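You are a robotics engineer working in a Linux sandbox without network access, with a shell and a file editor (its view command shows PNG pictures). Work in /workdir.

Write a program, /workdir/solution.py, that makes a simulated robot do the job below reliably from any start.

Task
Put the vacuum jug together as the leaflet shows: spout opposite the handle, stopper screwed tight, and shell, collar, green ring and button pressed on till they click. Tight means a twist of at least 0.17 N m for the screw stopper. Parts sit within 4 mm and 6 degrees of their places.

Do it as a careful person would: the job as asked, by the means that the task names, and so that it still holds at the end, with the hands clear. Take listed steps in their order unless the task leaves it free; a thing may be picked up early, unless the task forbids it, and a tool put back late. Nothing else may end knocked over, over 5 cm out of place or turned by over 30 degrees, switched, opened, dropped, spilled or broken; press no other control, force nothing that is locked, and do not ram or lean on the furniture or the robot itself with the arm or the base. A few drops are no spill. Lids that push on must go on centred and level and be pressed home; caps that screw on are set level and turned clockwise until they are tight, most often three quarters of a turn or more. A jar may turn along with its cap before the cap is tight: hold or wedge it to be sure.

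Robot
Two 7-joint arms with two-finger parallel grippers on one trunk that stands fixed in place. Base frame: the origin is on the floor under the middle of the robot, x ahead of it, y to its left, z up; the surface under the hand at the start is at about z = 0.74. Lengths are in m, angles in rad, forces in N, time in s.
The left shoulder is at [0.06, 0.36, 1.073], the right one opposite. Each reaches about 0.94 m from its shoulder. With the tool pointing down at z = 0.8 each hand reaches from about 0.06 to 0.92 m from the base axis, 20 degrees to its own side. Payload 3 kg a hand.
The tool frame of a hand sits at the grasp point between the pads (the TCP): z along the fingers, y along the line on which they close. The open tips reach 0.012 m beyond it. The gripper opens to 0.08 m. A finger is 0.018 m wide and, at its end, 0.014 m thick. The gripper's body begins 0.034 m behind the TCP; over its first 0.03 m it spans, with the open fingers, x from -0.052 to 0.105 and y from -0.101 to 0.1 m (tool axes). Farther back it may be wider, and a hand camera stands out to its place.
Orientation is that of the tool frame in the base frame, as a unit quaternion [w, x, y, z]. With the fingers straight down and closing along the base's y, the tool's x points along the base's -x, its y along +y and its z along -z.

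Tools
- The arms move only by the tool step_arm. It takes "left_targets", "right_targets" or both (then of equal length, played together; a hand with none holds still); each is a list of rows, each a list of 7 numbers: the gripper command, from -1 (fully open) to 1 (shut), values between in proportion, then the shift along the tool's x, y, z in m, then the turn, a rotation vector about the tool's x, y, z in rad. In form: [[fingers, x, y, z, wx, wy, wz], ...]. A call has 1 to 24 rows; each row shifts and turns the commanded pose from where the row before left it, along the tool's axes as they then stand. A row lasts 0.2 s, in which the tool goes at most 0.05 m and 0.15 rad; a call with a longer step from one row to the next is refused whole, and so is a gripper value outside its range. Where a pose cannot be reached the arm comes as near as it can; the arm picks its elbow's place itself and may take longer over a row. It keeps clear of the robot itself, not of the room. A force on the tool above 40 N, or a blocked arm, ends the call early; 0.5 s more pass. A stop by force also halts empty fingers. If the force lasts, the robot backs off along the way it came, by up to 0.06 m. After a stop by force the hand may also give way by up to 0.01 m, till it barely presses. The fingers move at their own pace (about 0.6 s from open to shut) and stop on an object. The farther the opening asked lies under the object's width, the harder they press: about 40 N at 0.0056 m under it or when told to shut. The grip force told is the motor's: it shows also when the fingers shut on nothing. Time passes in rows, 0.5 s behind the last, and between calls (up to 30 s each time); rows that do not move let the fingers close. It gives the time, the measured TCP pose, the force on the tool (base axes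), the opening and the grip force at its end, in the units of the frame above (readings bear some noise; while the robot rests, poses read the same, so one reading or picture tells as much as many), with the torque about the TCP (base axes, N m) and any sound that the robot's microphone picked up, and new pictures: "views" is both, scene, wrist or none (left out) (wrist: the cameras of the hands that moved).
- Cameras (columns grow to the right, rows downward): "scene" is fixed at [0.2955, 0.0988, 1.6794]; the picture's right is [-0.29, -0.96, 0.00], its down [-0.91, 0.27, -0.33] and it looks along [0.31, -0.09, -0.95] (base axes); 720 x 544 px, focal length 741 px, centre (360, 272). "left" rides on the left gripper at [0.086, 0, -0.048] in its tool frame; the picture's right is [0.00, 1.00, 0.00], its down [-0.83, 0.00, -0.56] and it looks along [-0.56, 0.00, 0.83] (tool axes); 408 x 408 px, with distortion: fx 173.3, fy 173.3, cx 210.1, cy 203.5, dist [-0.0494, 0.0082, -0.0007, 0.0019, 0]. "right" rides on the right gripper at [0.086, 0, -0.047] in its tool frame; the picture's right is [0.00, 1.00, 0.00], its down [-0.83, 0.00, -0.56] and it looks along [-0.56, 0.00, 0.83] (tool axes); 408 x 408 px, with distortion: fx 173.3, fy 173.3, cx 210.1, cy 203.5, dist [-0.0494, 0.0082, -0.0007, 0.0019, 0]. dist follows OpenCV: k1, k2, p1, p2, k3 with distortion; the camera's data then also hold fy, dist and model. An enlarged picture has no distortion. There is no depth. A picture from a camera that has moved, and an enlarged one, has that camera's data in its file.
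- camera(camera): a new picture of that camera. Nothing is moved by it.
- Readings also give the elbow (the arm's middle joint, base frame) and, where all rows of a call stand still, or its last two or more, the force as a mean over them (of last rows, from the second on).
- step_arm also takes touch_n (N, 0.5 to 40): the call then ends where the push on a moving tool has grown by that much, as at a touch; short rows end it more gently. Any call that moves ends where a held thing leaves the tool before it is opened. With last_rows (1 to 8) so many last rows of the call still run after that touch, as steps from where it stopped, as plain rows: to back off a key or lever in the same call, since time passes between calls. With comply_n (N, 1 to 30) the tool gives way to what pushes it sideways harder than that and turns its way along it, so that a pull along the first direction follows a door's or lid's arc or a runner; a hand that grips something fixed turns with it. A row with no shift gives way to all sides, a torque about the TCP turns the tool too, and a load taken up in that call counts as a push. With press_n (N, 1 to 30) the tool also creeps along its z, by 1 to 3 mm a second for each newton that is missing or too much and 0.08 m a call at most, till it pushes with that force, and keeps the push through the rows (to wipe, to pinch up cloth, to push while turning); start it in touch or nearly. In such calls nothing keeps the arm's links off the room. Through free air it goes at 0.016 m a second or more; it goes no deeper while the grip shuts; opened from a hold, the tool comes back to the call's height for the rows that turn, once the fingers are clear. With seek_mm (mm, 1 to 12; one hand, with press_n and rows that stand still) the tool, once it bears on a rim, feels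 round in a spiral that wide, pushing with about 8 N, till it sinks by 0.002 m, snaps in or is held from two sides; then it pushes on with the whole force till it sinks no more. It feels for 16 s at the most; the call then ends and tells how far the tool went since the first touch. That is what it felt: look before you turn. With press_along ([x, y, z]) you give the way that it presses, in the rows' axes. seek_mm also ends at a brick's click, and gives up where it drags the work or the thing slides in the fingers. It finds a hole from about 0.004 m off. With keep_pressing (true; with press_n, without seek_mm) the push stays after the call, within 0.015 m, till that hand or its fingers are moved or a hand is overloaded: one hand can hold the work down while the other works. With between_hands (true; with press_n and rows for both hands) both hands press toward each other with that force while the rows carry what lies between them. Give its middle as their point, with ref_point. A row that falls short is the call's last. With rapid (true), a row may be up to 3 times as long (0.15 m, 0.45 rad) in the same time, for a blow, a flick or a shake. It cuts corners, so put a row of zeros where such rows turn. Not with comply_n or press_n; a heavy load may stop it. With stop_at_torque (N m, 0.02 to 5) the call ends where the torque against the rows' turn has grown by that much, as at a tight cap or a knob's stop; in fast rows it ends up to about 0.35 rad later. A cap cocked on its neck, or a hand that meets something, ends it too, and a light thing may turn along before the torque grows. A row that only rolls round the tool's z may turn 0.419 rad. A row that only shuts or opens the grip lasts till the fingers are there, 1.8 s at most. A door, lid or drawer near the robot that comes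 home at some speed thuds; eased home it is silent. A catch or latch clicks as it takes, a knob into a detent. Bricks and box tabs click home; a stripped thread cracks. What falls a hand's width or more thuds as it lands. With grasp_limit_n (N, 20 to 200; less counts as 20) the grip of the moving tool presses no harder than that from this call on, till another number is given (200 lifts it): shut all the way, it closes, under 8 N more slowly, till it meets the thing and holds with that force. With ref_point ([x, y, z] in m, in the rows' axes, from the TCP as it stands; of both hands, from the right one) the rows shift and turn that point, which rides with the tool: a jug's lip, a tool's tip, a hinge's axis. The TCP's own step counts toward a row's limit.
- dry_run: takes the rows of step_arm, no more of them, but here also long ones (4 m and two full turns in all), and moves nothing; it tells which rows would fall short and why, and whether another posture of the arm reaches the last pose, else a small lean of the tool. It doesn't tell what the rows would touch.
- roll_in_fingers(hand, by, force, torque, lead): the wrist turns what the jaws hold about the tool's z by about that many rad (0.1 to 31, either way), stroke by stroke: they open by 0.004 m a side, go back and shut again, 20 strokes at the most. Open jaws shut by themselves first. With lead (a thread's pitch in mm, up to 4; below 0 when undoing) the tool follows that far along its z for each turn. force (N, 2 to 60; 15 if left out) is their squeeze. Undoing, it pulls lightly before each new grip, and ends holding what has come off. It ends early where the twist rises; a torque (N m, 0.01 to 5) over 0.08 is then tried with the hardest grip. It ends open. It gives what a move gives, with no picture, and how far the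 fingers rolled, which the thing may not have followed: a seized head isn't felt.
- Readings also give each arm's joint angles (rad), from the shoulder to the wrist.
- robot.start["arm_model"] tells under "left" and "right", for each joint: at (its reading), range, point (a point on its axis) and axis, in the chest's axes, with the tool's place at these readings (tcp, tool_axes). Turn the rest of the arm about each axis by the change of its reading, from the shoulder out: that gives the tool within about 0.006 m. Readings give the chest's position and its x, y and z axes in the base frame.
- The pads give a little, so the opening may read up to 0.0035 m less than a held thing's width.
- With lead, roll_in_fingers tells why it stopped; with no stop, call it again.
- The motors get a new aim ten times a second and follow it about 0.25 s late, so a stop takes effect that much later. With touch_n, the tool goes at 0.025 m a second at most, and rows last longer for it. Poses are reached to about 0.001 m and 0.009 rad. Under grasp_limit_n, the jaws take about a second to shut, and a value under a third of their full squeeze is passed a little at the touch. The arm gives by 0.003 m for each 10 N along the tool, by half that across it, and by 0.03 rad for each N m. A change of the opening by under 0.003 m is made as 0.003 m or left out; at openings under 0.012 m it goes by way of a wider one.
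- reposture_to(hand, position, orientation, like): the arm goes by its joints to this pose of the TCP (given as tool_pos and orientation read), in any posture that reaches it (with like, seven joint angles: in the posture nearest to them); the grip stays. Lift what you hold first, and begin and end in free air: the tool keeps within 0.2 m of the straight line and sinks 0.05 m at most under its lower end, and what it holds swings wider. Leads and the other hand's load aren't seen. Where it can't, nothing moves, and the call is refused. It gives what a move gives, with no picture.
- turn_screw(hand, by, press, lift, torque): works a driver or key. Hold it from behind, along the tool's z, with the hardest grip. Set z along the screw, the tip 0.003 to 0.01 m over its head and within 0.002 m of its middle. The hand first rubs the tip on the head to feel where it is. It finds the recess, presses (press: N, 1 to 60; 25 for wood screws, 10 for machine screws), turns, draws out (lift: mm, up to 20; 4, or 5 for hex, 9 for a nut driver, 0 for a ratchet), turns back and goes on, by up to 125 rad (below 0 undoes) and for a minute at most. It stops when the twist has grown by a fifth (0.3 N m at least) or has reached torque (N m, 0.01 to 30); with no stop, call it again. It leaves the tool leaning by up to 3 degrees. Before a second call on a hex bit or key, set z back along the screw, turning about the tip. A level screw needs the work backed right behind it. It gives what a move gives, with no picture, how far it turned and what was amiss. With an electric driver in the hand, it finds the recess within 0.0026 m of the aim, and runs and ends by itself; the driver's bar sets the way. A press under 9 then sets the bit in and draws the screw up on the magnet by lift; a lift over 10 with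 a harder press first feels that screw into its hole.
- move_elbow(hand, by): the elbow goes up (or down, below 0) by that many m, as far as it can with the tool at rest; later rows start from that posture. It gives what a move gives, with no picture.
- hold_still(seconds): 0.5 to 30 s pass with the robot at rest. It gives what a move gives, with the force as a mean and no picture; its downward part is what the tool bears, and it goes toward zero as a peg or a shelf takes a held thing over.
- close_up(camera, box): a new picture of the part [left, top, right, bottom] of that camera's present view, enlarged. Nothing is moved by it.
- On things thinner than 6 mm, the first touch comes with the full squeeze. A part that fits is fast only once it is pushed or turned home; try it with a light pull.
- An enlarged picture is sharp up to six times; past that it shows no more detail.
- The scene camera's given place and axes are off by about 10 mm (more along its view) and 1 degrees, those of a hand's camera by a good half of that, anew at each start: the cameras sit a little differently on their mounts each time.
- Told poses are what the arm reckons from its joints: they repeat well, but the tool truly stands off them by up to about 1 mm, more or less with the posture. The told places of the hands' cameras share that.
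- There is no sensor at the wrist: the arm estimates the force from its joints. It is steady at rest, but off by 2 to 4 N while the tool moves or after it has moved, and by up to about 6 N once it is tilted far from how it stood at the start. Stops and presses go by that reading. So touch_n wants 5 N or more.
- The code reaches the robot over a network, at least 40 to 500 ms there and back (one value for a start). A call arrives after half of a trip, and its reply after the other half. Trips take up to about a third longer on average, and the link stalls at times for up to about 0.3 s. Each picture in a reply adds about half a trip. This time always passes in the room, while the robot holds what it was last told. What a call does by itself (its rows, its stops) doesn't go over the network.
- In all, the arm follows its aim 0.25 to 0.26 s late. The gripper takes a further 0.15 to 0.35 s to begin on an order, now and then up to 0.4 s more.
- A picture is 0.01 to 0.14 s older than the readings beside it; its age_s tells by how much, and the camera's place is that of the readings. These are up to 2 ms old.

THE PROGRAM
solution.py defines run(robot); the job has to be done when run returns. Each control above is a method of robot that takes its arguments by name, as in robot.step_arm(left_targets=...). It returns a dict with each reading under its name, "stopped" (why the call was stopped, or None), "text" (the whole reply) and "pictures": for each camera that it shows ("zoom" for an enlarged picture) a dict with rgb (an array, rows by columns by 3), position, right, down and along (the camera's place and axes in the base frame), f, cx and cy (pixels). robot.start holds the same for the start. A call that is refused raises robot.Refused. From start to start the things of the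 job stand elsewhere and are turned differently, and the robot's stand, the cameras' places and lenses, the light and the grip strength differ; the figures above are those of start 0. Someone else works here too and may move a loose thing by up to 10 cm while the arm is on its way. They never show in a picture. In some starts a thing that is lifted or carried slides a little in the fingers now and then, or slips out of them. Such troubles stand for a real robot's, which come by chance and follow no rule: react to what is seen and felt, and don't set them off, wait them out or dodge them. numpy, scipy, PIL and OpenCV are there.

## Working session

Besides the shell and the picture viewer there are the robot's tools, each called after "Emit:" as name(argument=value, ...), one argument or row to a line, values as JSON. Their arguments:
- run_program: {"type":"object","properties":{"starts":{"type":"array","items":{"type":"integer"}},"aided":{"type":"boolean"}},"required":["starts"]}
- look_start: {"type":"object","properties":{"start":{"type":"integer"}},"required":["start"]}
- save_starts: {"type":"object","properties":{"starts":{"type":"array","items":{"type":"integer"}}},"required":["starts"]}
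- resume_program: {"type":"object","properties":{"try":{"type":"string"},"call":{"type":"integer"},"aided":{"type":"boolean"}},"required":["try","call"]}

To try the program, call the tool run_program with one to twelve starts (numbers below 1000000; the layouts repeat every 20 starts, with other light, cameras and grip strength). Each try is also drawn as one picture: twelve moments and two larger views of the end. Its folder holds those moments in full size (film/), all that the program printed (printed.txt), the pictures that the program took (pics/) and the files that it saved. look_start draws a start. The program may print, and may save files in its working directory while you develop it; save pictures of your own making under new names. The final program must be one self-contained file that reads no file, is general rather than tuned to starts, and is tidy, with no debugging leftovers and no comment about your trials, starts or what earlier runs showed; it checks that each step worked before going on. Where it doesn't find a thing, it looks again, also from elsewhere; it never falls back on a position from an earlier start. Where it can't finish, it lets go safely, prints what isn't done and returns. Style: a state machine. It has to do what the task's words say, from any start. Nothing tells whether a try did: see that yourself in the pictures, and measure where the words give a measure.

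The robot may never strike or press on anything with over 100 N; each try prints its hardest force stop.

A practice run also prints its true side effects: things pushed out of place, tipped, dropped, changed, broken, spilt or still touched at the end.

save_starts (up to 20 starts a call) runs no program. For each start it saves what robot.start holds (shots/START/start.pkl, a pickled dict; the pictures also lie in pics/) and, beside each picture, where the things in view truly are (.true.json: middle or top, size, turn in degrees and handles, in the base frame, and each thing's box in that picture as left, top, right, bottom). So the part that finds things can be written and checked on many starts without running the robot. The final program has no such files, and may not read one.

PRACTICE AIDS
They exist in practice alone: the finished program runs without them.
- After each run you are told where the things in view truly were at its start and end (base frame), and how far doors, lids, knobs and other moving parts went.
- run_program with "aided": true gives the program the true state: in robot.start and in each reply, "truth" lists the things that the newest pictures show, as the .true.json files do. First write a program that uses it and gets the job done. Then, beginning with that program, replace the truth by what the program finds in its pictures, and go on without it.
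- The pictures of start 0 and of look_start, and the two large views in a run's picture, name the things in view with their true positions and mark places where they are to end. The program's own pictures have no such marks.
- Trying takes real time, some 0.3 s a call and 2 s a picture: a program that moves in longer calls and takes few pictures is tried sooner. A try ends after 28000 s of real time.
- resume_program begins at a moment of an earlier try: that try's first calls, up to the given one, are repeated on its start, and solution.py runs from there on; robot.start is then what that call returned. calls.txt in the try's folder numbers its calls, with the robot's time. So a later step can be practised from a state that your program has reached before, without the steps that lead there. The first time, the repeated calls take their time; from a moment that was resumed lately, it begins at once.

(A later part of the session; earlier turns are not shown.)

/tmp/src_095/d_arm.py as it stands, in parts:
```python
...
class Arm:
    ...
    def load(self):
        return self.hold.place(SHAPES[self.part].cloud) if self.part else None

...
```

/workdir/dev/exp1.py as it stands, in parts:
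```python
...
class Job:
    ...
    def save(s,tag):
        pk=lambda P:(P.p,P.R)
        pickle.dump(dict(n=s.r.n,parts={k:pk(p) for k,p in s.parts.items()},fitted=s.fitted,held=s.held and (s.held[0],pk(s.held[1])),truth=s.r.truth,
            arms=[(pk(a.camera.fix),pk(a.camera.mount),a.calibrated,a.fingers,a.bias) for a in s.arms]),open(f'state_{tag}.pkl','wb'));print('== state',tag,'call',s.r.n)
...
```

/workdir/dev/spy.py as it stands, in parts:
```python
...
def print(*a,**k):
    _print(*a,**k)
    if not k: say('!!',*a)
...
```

View /workdir/runs/100_start416/film.png

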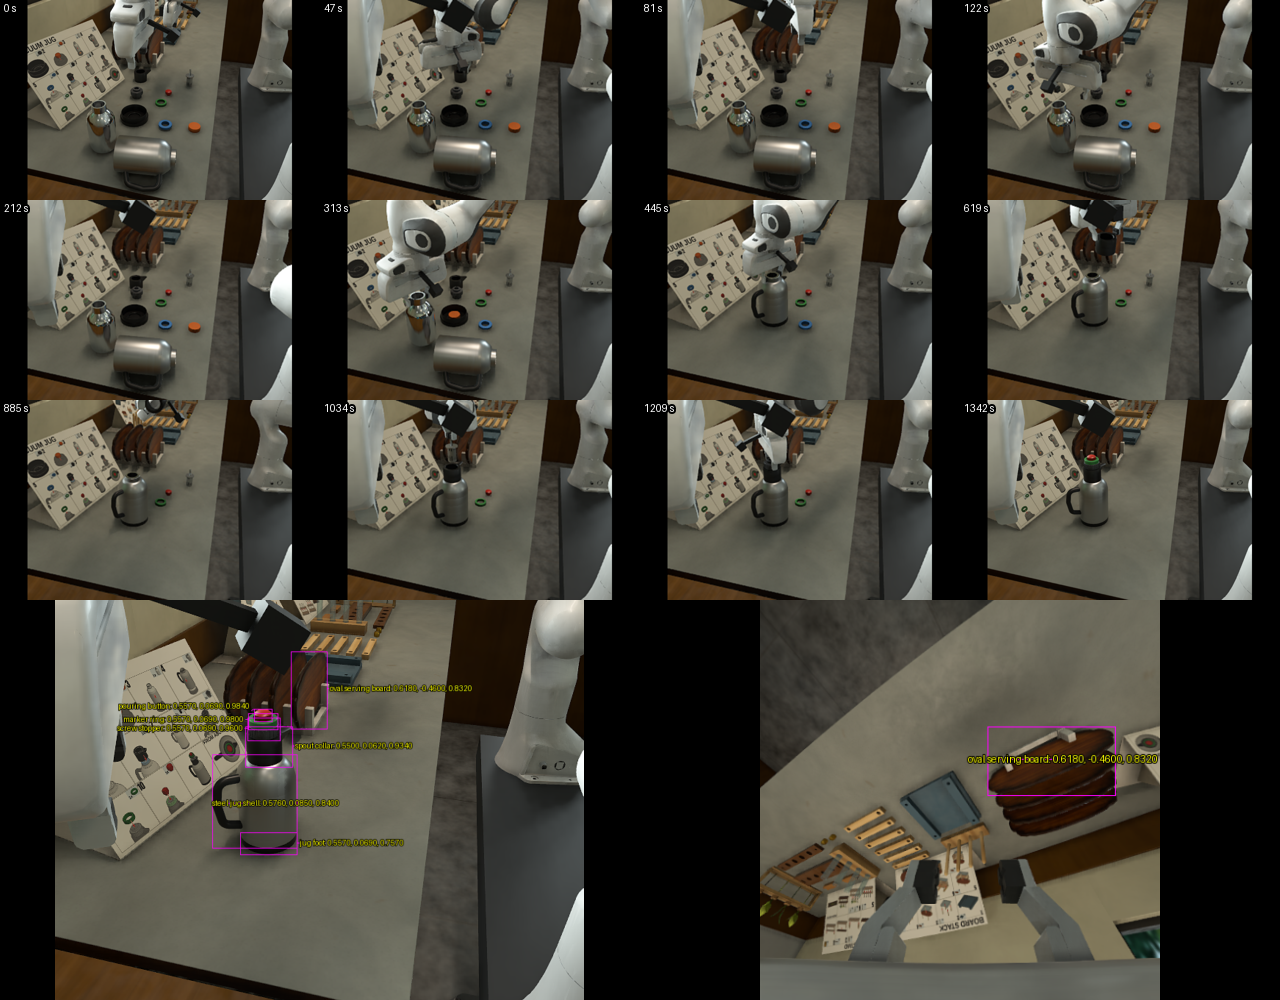

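```bash
cd /workdir && wc -l runs/100_start416/calls.txt && head -5 runs/100_start416/calls.txt | cut -c1-300 && ls runs/100_start416/pics | head -10 && ls runs/100_start416/film
```

```text
693 runs/100_start416/calls.txt
1 3.4 s step_arm
2 4.5 s move_elbow
3 6.7 s step_arm
4 7.1 s camera
5 9.8 s step_arm
000_left.json
000_left.png
000_right.json
000_right.png
000_scene.json
000_scene.png
005_left.json
005_left.png
007_left.json
007_left.png
00_0s.png
01_47s.png
02_81s.png
03_122s.png
04_212s.png
05_313s.png
06_445s.png
07_619s.png
08_885s.png
09_1034s.png
10_1209s.png
11_1342s.png
```

```bash
cd /workdir && awk '$2>440 && $2<680' runs/100_start416/calls.txt | tr '\n' ';' ; ls runs/100_start416/pics/*.png | sed 's/.*\///' | awk -F_ '$1>225 && $1<360' | tr '\n' ' '
```

```text
215 440.6 s close_up;216 445.2 s step_arm;217 446.4 s step_arm;218 447.6 s step_arm;219 448.8 s step_arm;220 449.9 s step_arm;221 451.1 s step_arm;222 452.2 s step_arm;223 453.2 s step_arm;224 454.4 s step_arm;225 455.6 s step_arm;226 456.7 s step_arm;227 459.3 s step_arm;228 461.0 s step_arm;229 462.7 s step_arm;230 463.1 s close_up;231 465.5 s step_arm;232 465.9 s close_up;233 466.6 s close_up;234 467.4 s dry_run;235 470.0 s step_arm;236 470.4 s close_up;237 473.2 s step_arm;238 473.7 s close_up;239 475.5 s step_arm;240 478.0 s step_arm;241 480.2 s step_arm;242 482.0 s step_arm;243 482.4 s close_up;244 483.1 s dry_run;245 488.4 s step_arm;246 488.8 s close_up;247 491.8 s step_arm;248 492.2 s close_up;249 494.3 s step_arm;250 494.7 s close_up;251 496.6 s step_arm;252 497.1 s close_up;253 499.8 s step_arm;254 501.1 s step_arm;255 503.3 s step_arm;256 505.0 s step_arm;257 506.7 s step_arm;258 507.1 s close_up;259 509.5 s step_arm;260 509.9 s close_up;261 510.7 s close_up;262 513.0 s step_arm;263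 513.5 s close_up;264 514.1 s close_up;265 519.0 s step_arm;266 519.4 s dry_run;267 523.9 s step_arm;268 525.1 s move_elbow;269 526.4 s step_arm;270 526.9 s close_up;271 529.7 s step_arm;272 530.1 s close_up;273 530.9 s close_up;274 532.4 s step_arm;275 534.7 s step_arm;276 536.8 s step_arm;277 539.0 s step_arm;278 539.5 s close_up;279 540.4 s dry_run;280 546.1 s step_arm;281 547.5 s move_elbow;282 547.9 s close_up;283 550.9 s step_arm;284 551.4 s close_up;285 553.2 s step_arm;286 555.5 s step_arm;287 557.3 s step_arm;288 560.0 s step_arm;289 560.4 s camera;290 562.3 s step_arm;291 565.7 s step_arm;292 566.1 s camera;293 568.0 s step_arm;294 571.3 s step_arm;295 572.5 s move_elbow;296 572.9 s camera;297 574.8 s step_arm;298 577.5 s step_arm;299 578.7 s move_elbow;300 579.1 s camera;301 581.1 s dry_run;302 586.3 s step_arm;303 586.7 s close_up;304 589.6 s step_arm;305 590.1 s close_up;306 592.0 s step_arm;307 594.3 s step_arm;308 596.0 s step_arm;309 598.3 s step_arm;310 598.7 s camera;311 600.6 s step_arm;312 603.9 s step_arm;313 604.3 s camera;314 606.3 s step_arm;315 609.7 s step_arm;316 610.1 s camera;317 612.1 s step_arm;318 614.8 s step_arm;319 616.0 s move_elbow;320 616.7 s camera;321 618.6 s dry_run;322 623.4 s step_arm;323 623.8 s close_up;324 626.8 s step_arm;325 627.2 s close_up;326 629.1 s step_arm;327 631.4 s step_arm;328 633.1 s step_arm;329 635.8 s step_arm;330 636.2 s camera;331 638.1 s step_arm;332 641.4 s step_arm;333 641.9 s camera;334 643.8 s step_arm;335 645.9 s step_arm;336 647.5 s step_arm;337 649.3 s step_arm;338 653.3 s step_arm;339 653.7 s camera;340 656.5 s step_arm;341 656.9 s camera;342 660.0 s step_arm;343 660.4 s camera;344 663.1 s step_arm;345 664.3 s move_elbow;346 664.7 s camera;347 669.0 s step_arm;348 670.2 s move_elbow;349 674.3 s step_arm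;350 675.7 s move_elbow;351 676.1 s camera;352 679.0 s step_arm;353 679.4 s camera;226_zoom.png 228_zoom.png 233_zoom.png 234_zoom.png 239_zoom.png 241_zoom.png 242_zoom.png 246_zoom.png 247_zoom.png 249_zoom.png 250_zoom.png 266_zoom.png 268_zoom.png 269_zoom.png 273_zoom.png 275_zoom.png 280_zoom.png 283_zoom.png 285_zoom.png 287_zoom.png 290_zoom.png 296_zoom.png 298_zoom.png 299_zoom.png 301_zoom.png 302_zoom.png 309_zoom.png 311_zoom.png 312_zoom.png 317_zoom.png 321_zoom.png 323_zoom.png 329_right.png 332_right.png 336_right.png 340_right.png 344_zoom.png 346_zoom.png 351_right.png 354_right.png 357_right.png 
```

```bash
cd /workdir && python3 - <<'E'
from PIL import Image, ImageDraw
import glob,os
fs=[f for f in sorted(glob.glob('runs/100_start416/pics/*_zoom.png')) if 265<int(os.path.basename(f)[:3])<347]
W=300
sheet=Image.new('RGB',(W*5,W*((len(fs)+4)//5)))
for i,f in enumerate(fs):
    im=Image.open(f).convert('RGB').resize((W,W))
    ImageDraw.Draw(im).text((4,4),os.path.basename(f),fill=(255,255,0))
    sheet.paste(im,(i%5*W,i//5*W))
sheet.save('/tmp/s416.png'); print(sheet.size)
E
```

```text
(1500, 1500)
```

View /tmp/s416.png

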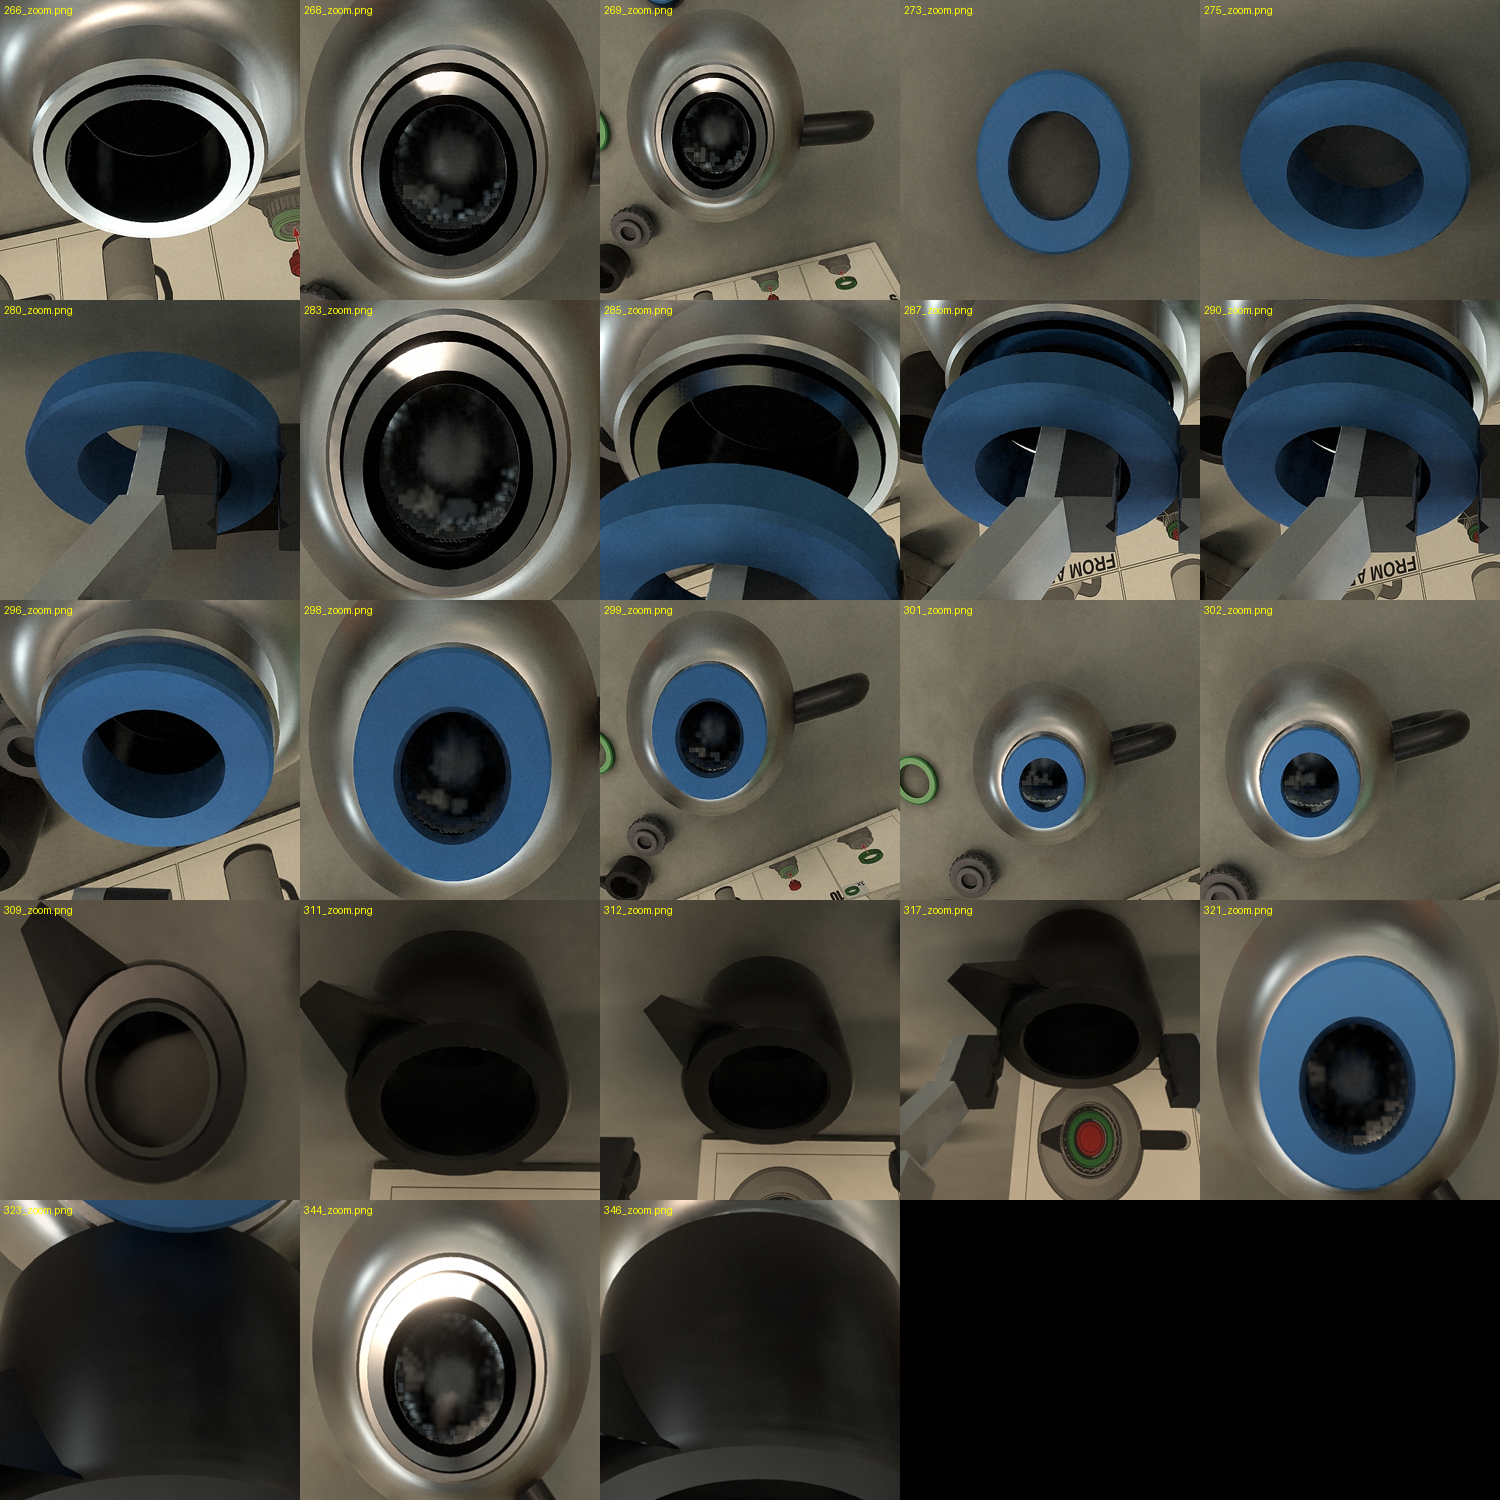

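```bash
cd /workdir && python3 - <<'E'
from PIL import Image, ImageDraw
import glob,os,json
d='runs/100_start416/pics/'
fs=[f for f in sorted(glob.glob(d+'*.png')) if 316<int(os.path.basename(f)[:3])<380]
W=400
sheet=Image.new('RGB',(W*4,W*((len(fs)+3)//4)))
for i,f in enumerate(fs):
    im=Image.open(f).convert('RGB'); im.thumbnail((W,W))
    ImageDraw.Draw(im).text((4,4),os.path.basename(f),fill=(255,255,0))
    sheet.paste(im,(i%4*W,i//4*W))
    j=json.load(open(f[:-4]+'.json'))
    print(os.path.basename(f),{k:(v if not isinstance(v,list) else [round(x,3) for x in v]) for k,v in j.items() if k in('position','along','down','f','cx','cy')})
sheet.save('/tmp/s416.png'); print(sheet.size)
E
cat src/d_arm.py
```

```text
317_zoom.png {'position': [0.543, -0.142, 0.851], 'down': [0.814, -0.136, 0.565], 'along': [0.557, -0.094, -0.825], 'f': 376.9, 'cx': 240.6, 'cy': 47.4}
321_zoom.png {'position': [0.558, 0.068, 1.033], 'down': [0.751, 0.347, 0.562], 'along': [0.509, 0.239, -0.827], 'f': 470.3, 'cx': 207.4, 'cy': 553.6}
323_zoom.png {'position': [0.482, 0.031, 1.034], 'down': [0.753, 0.348, 0.559], 'along': [0.5, 0.25, -0.829], 'f': 911.1, 'cx': 207.4, 'cy': 140.1}
329_right.png {'position': [0.558, 0.067, 1.139], 'down': [0.819, 0.095, 0.566], 'along': [0.562, 0.063, -0.825], 'f': 173.3, 'cx': 210.1, 'cy': 203.5}
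332_right.png {'position': [0.406, -0.062, 1.14], 'down': [0.628, 0.537, 0.563], 'along': [0.423, 0.371, -0.827], 'f': 173.3, 'cx': 210.1, 'cy': 203.5}
336_right.png {'position': [0.591, -0.027, 1.14], 'down': [-0.271, 0.783, 0.561], 'along': [-0.18, 0.531, -0.828], 'f': 173.3, 'cx': 210.1, 'cy': 203.5}
340_right.png {'position': [0.558, 0.069, 1.14], 'down': [-0.779, 0.272, 0.565], 'along': [-0.535, 0.182, -0.825], 'f': 173.3, 'cx': 210.1, 'cy': 203.5}
344_zoom.png {'position': [0.559, 0.07, 1.034], 'down': [0.756, 0.334, 0.564], 'along': [0.514, 0.231, -0.826], 'f': 462.5, 'cx': 207.6, 'cy': 556.7}
346_zoom.png {'position': [0.482, 0.032, 1.031], 'down': [0.757, 0.33, 0.564], 'along': [0.511, 0.239, -0.826], 'f': 899.7, 'cx': 199.7, 'cy': 127.6}
351_right.png {'position': [0.558, 0.069, 1.139], 'down': [0.811, -0.159, 0.564], 'along': [0.553, -0.106, -0.826], 'f': 173.3, 'cx': 210.1, 'cy': 203.5}
354_right.png {'position': [0.377, -0.01, 1.141], 'down': [0.759, 0.328, 0.562], 'along': [0.516, 0.223, -0.827], 'f': 173.3, 'cx': 210.1, 'cy': 203.5}
357_right.png {'position': [0.563, -0.031, 1.139], 'down': [-0.034, 0.825, 0.564], 'along': [-0.022, 0.563, -0.826], 'f': 173.3, 'cx': 210.1, 'cy': 203.5}
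361_right.png {'position': [0.56, 0.069, 1.14], 'down': [-0.662, 0.492, 0.565], 'along': [-0.455, 0.335, -0.825], 'f': 173.3, 'cx': 210.1, 'cy': 203.5}
365_zoom.png {'position': [0.558, 0.069, 1.033], 'down': [0.755, 0.337, 0.563], 'along': [0.514, 0.231, -0.827], 'f': 470.9, 'cx': 210.5, 'cy': 551.1}
367_zoom.png {'position': [0.483, 0.034, 1.031], 'down': [0.763, 0.326, 0.558], 'along': [0.508, 0.231, -0.83], 'f': 888.5, 'cx': 202.3, 'cy': 125.7}
372_right.png {'position': [0.558, 0.069, 1.14], 'down': [0.822, 0.087, 0.563], 'along': [0.559, 0.063, -0.826], 'f': 173.3, 'cx': 210.1, 'cy': 203.5}
375_right.png {'position': [0.408, -0.062, 1.139], 'down': [0.625, 0.539, 0.565], 'along': [0.427, 0.37, -0.825], 'f': 173.3, 'cx': 210.1, 'cy': 203.5}
(1600, 2000)

# ---------------------------------------------------------------- the arms

class Camera:
    """A hand camera: where it is told to sit on the tool, and the correction to that."""

    def __init__(self, picture, tool):
        self.fix = Pose()
        self.mount = Pose()
        self.calibrated = False
        self.lens = View(picture, self, 0.0)
        self.mount = tool.inverse() @ self.lens.told

    def frame(self, tool, points):
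        """The square of the picture that shows these points, as far as it can."""
        pixels = self.lens.project(points, tool @ self.mount @ self.fix)
        size = min(self.lens.clear.shape)
        low, high = np.clip(pixels.min(0), 0, size), np.clip(pixels.max(0), 0, size)
        side = int(np.clip((high - low).max(), size / 6, size))
        left, top = np.clip((low + high - side) / 2, 0, size - side).astype(int).tolist()
        return [left, top, left + side, top + side]


class Arm:
    """An arm with its gripper and camera.

    part is the name of what it holds, width that part's width there, and hold its pose in the tool's frame.
    barred lists the tool poses to which it has failed to come down; caught tells that its joints did not let it go on.
    """
    WIDEST = 0.08
    UPPER_ARM, FOREARM, WRIST_OFFSET, HAND = 0.3266, 0.3928, 0.088, 0.207
    ELBOW_SET = 0.255
    ROLL_RANGE = (-3.648, 2.077)
    GIVE = 0.4 * MM
    MOST_ROWS = 24
    CARRYING_STEP = 0.022

    def __init__(self, robot, side):
        self.robot, self.side = robot, side
        self.sign = 1 if side == "left" else -1
        self.shoulder = np.array([0.06, 0.36 * self.sign, 1.073])
        self.fingers = -1.0
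        self.part, self.width, self.hold = None, 0.0, Pose()
        self.bias = np.zeros(3)
        self.heard = Counter()
        self.barred, self.caught = [], False
        self.read(robot.start)
        self.camera = Camera(robot.start["pictures"][side], self.pose)

    def read(self, reply):
        w, x, y, z = reply[f"{self.side}_orientation"]
        self.pose = Pose(reply[f"{self.side}_tool_pos"] + self.bias, Rotation.from_quat([x, y, z, w]).as_matrix())
        self.push = reply[f"{self.side}_force"][2]
        self.twist = reply[f"{self.side}_moment"][2]
        self.opening = reply[f"{self.side}_grip_width"]
        self.gripping = self.opening > 3 * MM and reply[f"{self.side}_grip_force"] > 1
        self.joints = reply[f"{self.side}_joint angles"]
        self.elbow = np.array(reply[f"{self.side}_elbow"])
        self.stopped = reply["stopped"]
        self.leaning = "leant" in reply.get("text", "") or "blocked" in str(self.stopped)
        self.heard.update(str(reply.get("heard")).split(", "))
        self.time = reply["t"]

    @property
    def part_pose(self):
        return self.pose @ self.hold

    @property
    def load(self):
        return self.hold.place(SHAPES[self.part].cloud) if self.part else None

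    @property
    def spread(self):
        """The opening that the fingers have or are on their way to."""
        return max(self.opening, (1 - self.fingers) * self.WIDEST / 2)

    @property
    def press_way(self):
        """The way (tool axes) to press straight down; the arm gives outward under the load."""
        return (0.2 * heading(bearing(self.shoulder - self.pose.p)) - UP) @ self.pose.R

    def posture(self, tool):
        """Where the raised elbow and the wrist are for a tool pose, and the angle of the last joint."""
        root, elbow = tool.p - self.HAND * tool.axis, self.shoulder + self.UPPER_ARM * UP
        for _ in range(3):
            back = unit(elbow - root - (elbow - root) @ tool.axis * tool.axis)
            wrist = root + self.WRIST_OFFSET * back
            span = np.linalg.norm(wrist - self.shoulder)
            out = (wrist - self.shoulder) / span
            cosine = np.clip((self.UPPER_ARM ** 2 + span ** 2 - self.FOREARM ** 2) / (2 * span * self.UPPER_ARM), -1, 1)
            elbow = self.shoulder + self.UPPER_ARM * (cosine * out + np.sqrt(1 - cosine ** 2) * unit(UP - out[2] * out))
        middle = np.mean(self.ROLL_RANGE)
        return elbow, wrist, middle + wrap(self.sign * bearing(back @ tool.R) - middle)

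    def reaches(self, tool, strictly=True):
        """Whether the arm gets there: not too far out or in, not rolled too far, the wrist not bent backward."""
        if strictly and any(apart(tool.p, pose.p) < 0.025 and np.linalg.norm(tool.R - pose.R) < 0.35
                            for pose in self.barred):
            return False
        spare_roll, near, far, least_bend = (0.15, 0.24, 0.708, 0.22) if strictly else (0.0, 0.21, 0.714, 0.12)
        elbow, wrist, roll = self.posture(tool)
        root, other = tool.p - self.HAND * tool.axis, self.shoulder * [1, -1, 1]
        hinge = unit(np.cross(root - self.shoulder, UP))
        return (near < np.linalg.norm(wrist - self.shoulder) < far
                and min(apart(wrist, other), apart(root, other)) > near + 0.01
                and self.ROLL_RANGE[0] + spare_roll < roll < self.ROLL_RANGE[1] - spare_roll
                and tool.axis @ np.cross(unit(root - elbow), hinge) + 0.6 * abs(tool.axis @ hinge) > least_bend)

    def can_follow(self, way):
        """Asks the robot, without moving, whether the arm gets through these poses."""
        way = [self.pose, *way[::-len(way) // self.MOST_ROWS][::-1]]
        steps = [last.inverse() @ pose for last, pose in zip(way, way[1:])]
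        reply = self.robot.dry_run(**{f"{self.side}_targets": [self.row(step.p, turn_of(step.R)) for step in steps]})
        return "every row is in reach" in reply["text"]

    def roll_left(self, way):
        """How far the last joint can still turn the tool clockwise (1) or anticlockwise (-1)."""
        _, _, roll = self.posture(self.pose)
        return (roll - self.ROLL_RANGE[0] if way * self.sign > 0 else self.ROLL_RANGE[1] - roll) - 0.25

    def sweep(self, start, goal):
        """Poses from start to goal, turning the way round that the last joint allows."""
        swing = bearing(goal.p - self.shoulder) - bearing(start.p - self.shoulder)
        likely = self.sign * (self.posture(goal)[2] - self.posture(start)[2]) + swing
        spin = likely + wrap(bearing(goal.R[:, 1]) - bearing(start.R[:, 1]) - likely)
        lean = turn_of((turn_z(spin) @ start.R).T @ goal.R)
        count = int(max(np.linalg.norm(goal.p - start.p) / 0.04, np.hypot(spin, np.linalg.norm(lean)) / 0.13)) + 1
        return [Pose(start.p + share * (goal.p - start.p), turn_z(share * spin) @ start.R @ turn(share * lean))
                for share in np.arange(1, count + 1) / count]

    def row(self, shift=(0, 0, 0), spin=(0, 0, 0)):
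        return [self.fingers, *map(float, shift), *map(float, spin)]

    def rows(self, way, step):
        rows, last = [], self.pose
        for pose in way:
            shift, spin = pose.p - last.p, turn_of(last.R.T @ pose.R)
            count = int(max(np.linalg.norm(shift) / step, np.linalg.norm(spin) / 0.14)) + 1
            rows += [self.row(shift @ last.R @ turn(spin * i / count) / count, spin / count) for i in range(count)]
            last = pose
        return rows

    def play(self, rows, **options):
        self.read(self.robot.step_arm(**{f"{self.side}_targets": rows}, **options))
        if self.part and not self.gripping:
            part, self.part = self.part, None
            raise Trouble(f"the {part} has left the fingers")

    def move(self, *way, step=0.045):
        """Goes through these poses in free air; more gently with a part, which would fly on if it fell."""
        rows = self.rows(way, min(step, self.CARRYING_STEP) if self.part else step) + [self.row()]
        for first in range(0, len(rows), self.MOST_ROWS):
            batch, expected = rows[first:first + self.MOST_ROWS], self.pose
            for row in batch:
                expected = expected @ Pose(row[1:4], turn(row[4:]))
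            self.play(batch)
            if self.stopped or np.linalg.norm(self.pose.p - expected.p) > 0.015:
                self.barred.append(way[-1])
                self.caught = not self.stopped
                raise Trouble(f"the {self.side} arm did not get where it was sent")

    def raise_elbow(self):
        """Brings the elbow, which wanders on long moves, back up. Tells whether the shoulder allowed it."""
        if np.linalg.norm(self.elbow - self.posture(self.pose)[0]) > 0.03:
            self.read(self.robot.move_elbow(hand=self.side, by=0.3))
        return np.linalg.norm(self.elbow - self.posture(self.pose)[0]) < 0.06 and abs(self.joints[2]) < 1.0

    def unwind(self, goal):
        """Goes, by the joints and in free air, to the plain posture for this pose."""
        elbow, wrist, roll = self.posture(goal)
        swing, upper = bearing(wrist - self.shoulder), elbow - self.shoulder
        lean = np.arctan2(upper @ heading(swing), upper[2]) - self.ELBOW_SET
        like = [-self.sign * swing, lean, 0.0, self.joints[3], 0.0, 1.0, roll]
        x, y, z, w = Rotation.from_matrix(goal.R).as_quat().tolist()
        self.caught = False
        self.read(self.robot.reposture_to(hand=self.side, position=goal.p.tolist(), orientation=[w, x, y, z],
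                                          like=[float(angle) for angle in like]))

    def free_air(self, toward):
        """A point high over the table that the arm reaches at ease."""
        return self.shoulder + 0.45 * heading(bearing(toward - self.shoulder)) + 0.157 * UP

    def work_free(self):
        """Creeps up as far as the joints allow, and unwinds."""
        for _ in range(30):
            if self.pose.p[2] < 1.1 + (SHAPES[self.part].height if self.part else 0) and not self.stopped:
                self.play(self.rows([self.pose.raised(0.04)], 0.02))
        point = self.free_air(self.pose.p)
        self.unwind(tool_down(point, bearing(point - self.shoulder)))

    def settle(self, goal):
        """Corrects what a contact or the joints' friction has left of an error in the pose."""
        for _ in range(3):
            if np.linalg.norm(self.pose.p - goal.p) > 0.6 * MM:
                self.move(goal)

    def descend(self, depth, step):
        """Feels its way straight down. Tells how far short of the depth a touch has stopped it."""
        goal = self.pose.p[2] - depth
        while self.pose.p[2] > goal + MM:
            before = self.pose.p[2]
            self.play(self.rows([self.pose.at_height(goal)], step)[:self.MOST_ROWS], touch_n=6)
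            if self.leaning or before - self.pose.p[2] < 1.5 * MM:
                break
            step = min(step, 1.5 * MM) if self.stopped else step
        return self.pose.p[2] - goal

    def set_fingers(self, opening):
        self.fingers = float(np.clip(1 - 2 * opening / self.WIDEST, -1, 1))

    def grip(self, opening, **options):
        self.set_fingers(opening)
        self.play([self.row()], **options)

    def view(self, picture):
        """A picture of this arm's camera. It also tells the tool's pose more finely than the readings."""
        view = View(picture, self.camera, self.opening)
        if self.camera.calibrated:
            self.bias = self.bias + view.tool.p - self.pose.p
            self.pose = view.tool
        return view

    def look_around(self):
        return self.view(self.robot.camera(camera=self.side)["pictures"][self.side])

    def look_at(self, shape, pose, margin):
        """An enlarged picture of a shape and the margin round it."""
        points = pose.place(shape.extent)[:, None] + margin * np.vstack([np.eye(3), -np.eye(3)])
        box = self.camera.frame(self.pose, points.reshape(-1, 3))
        return self.view(self.robot.close_up(camera=self.side, box=box)["pictures"]["zoom"])

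    def hide_part(self, view):
        if self.part:
            view.hide(self.part_pose.place(SHAPES[self.part].hull))
        return view
```

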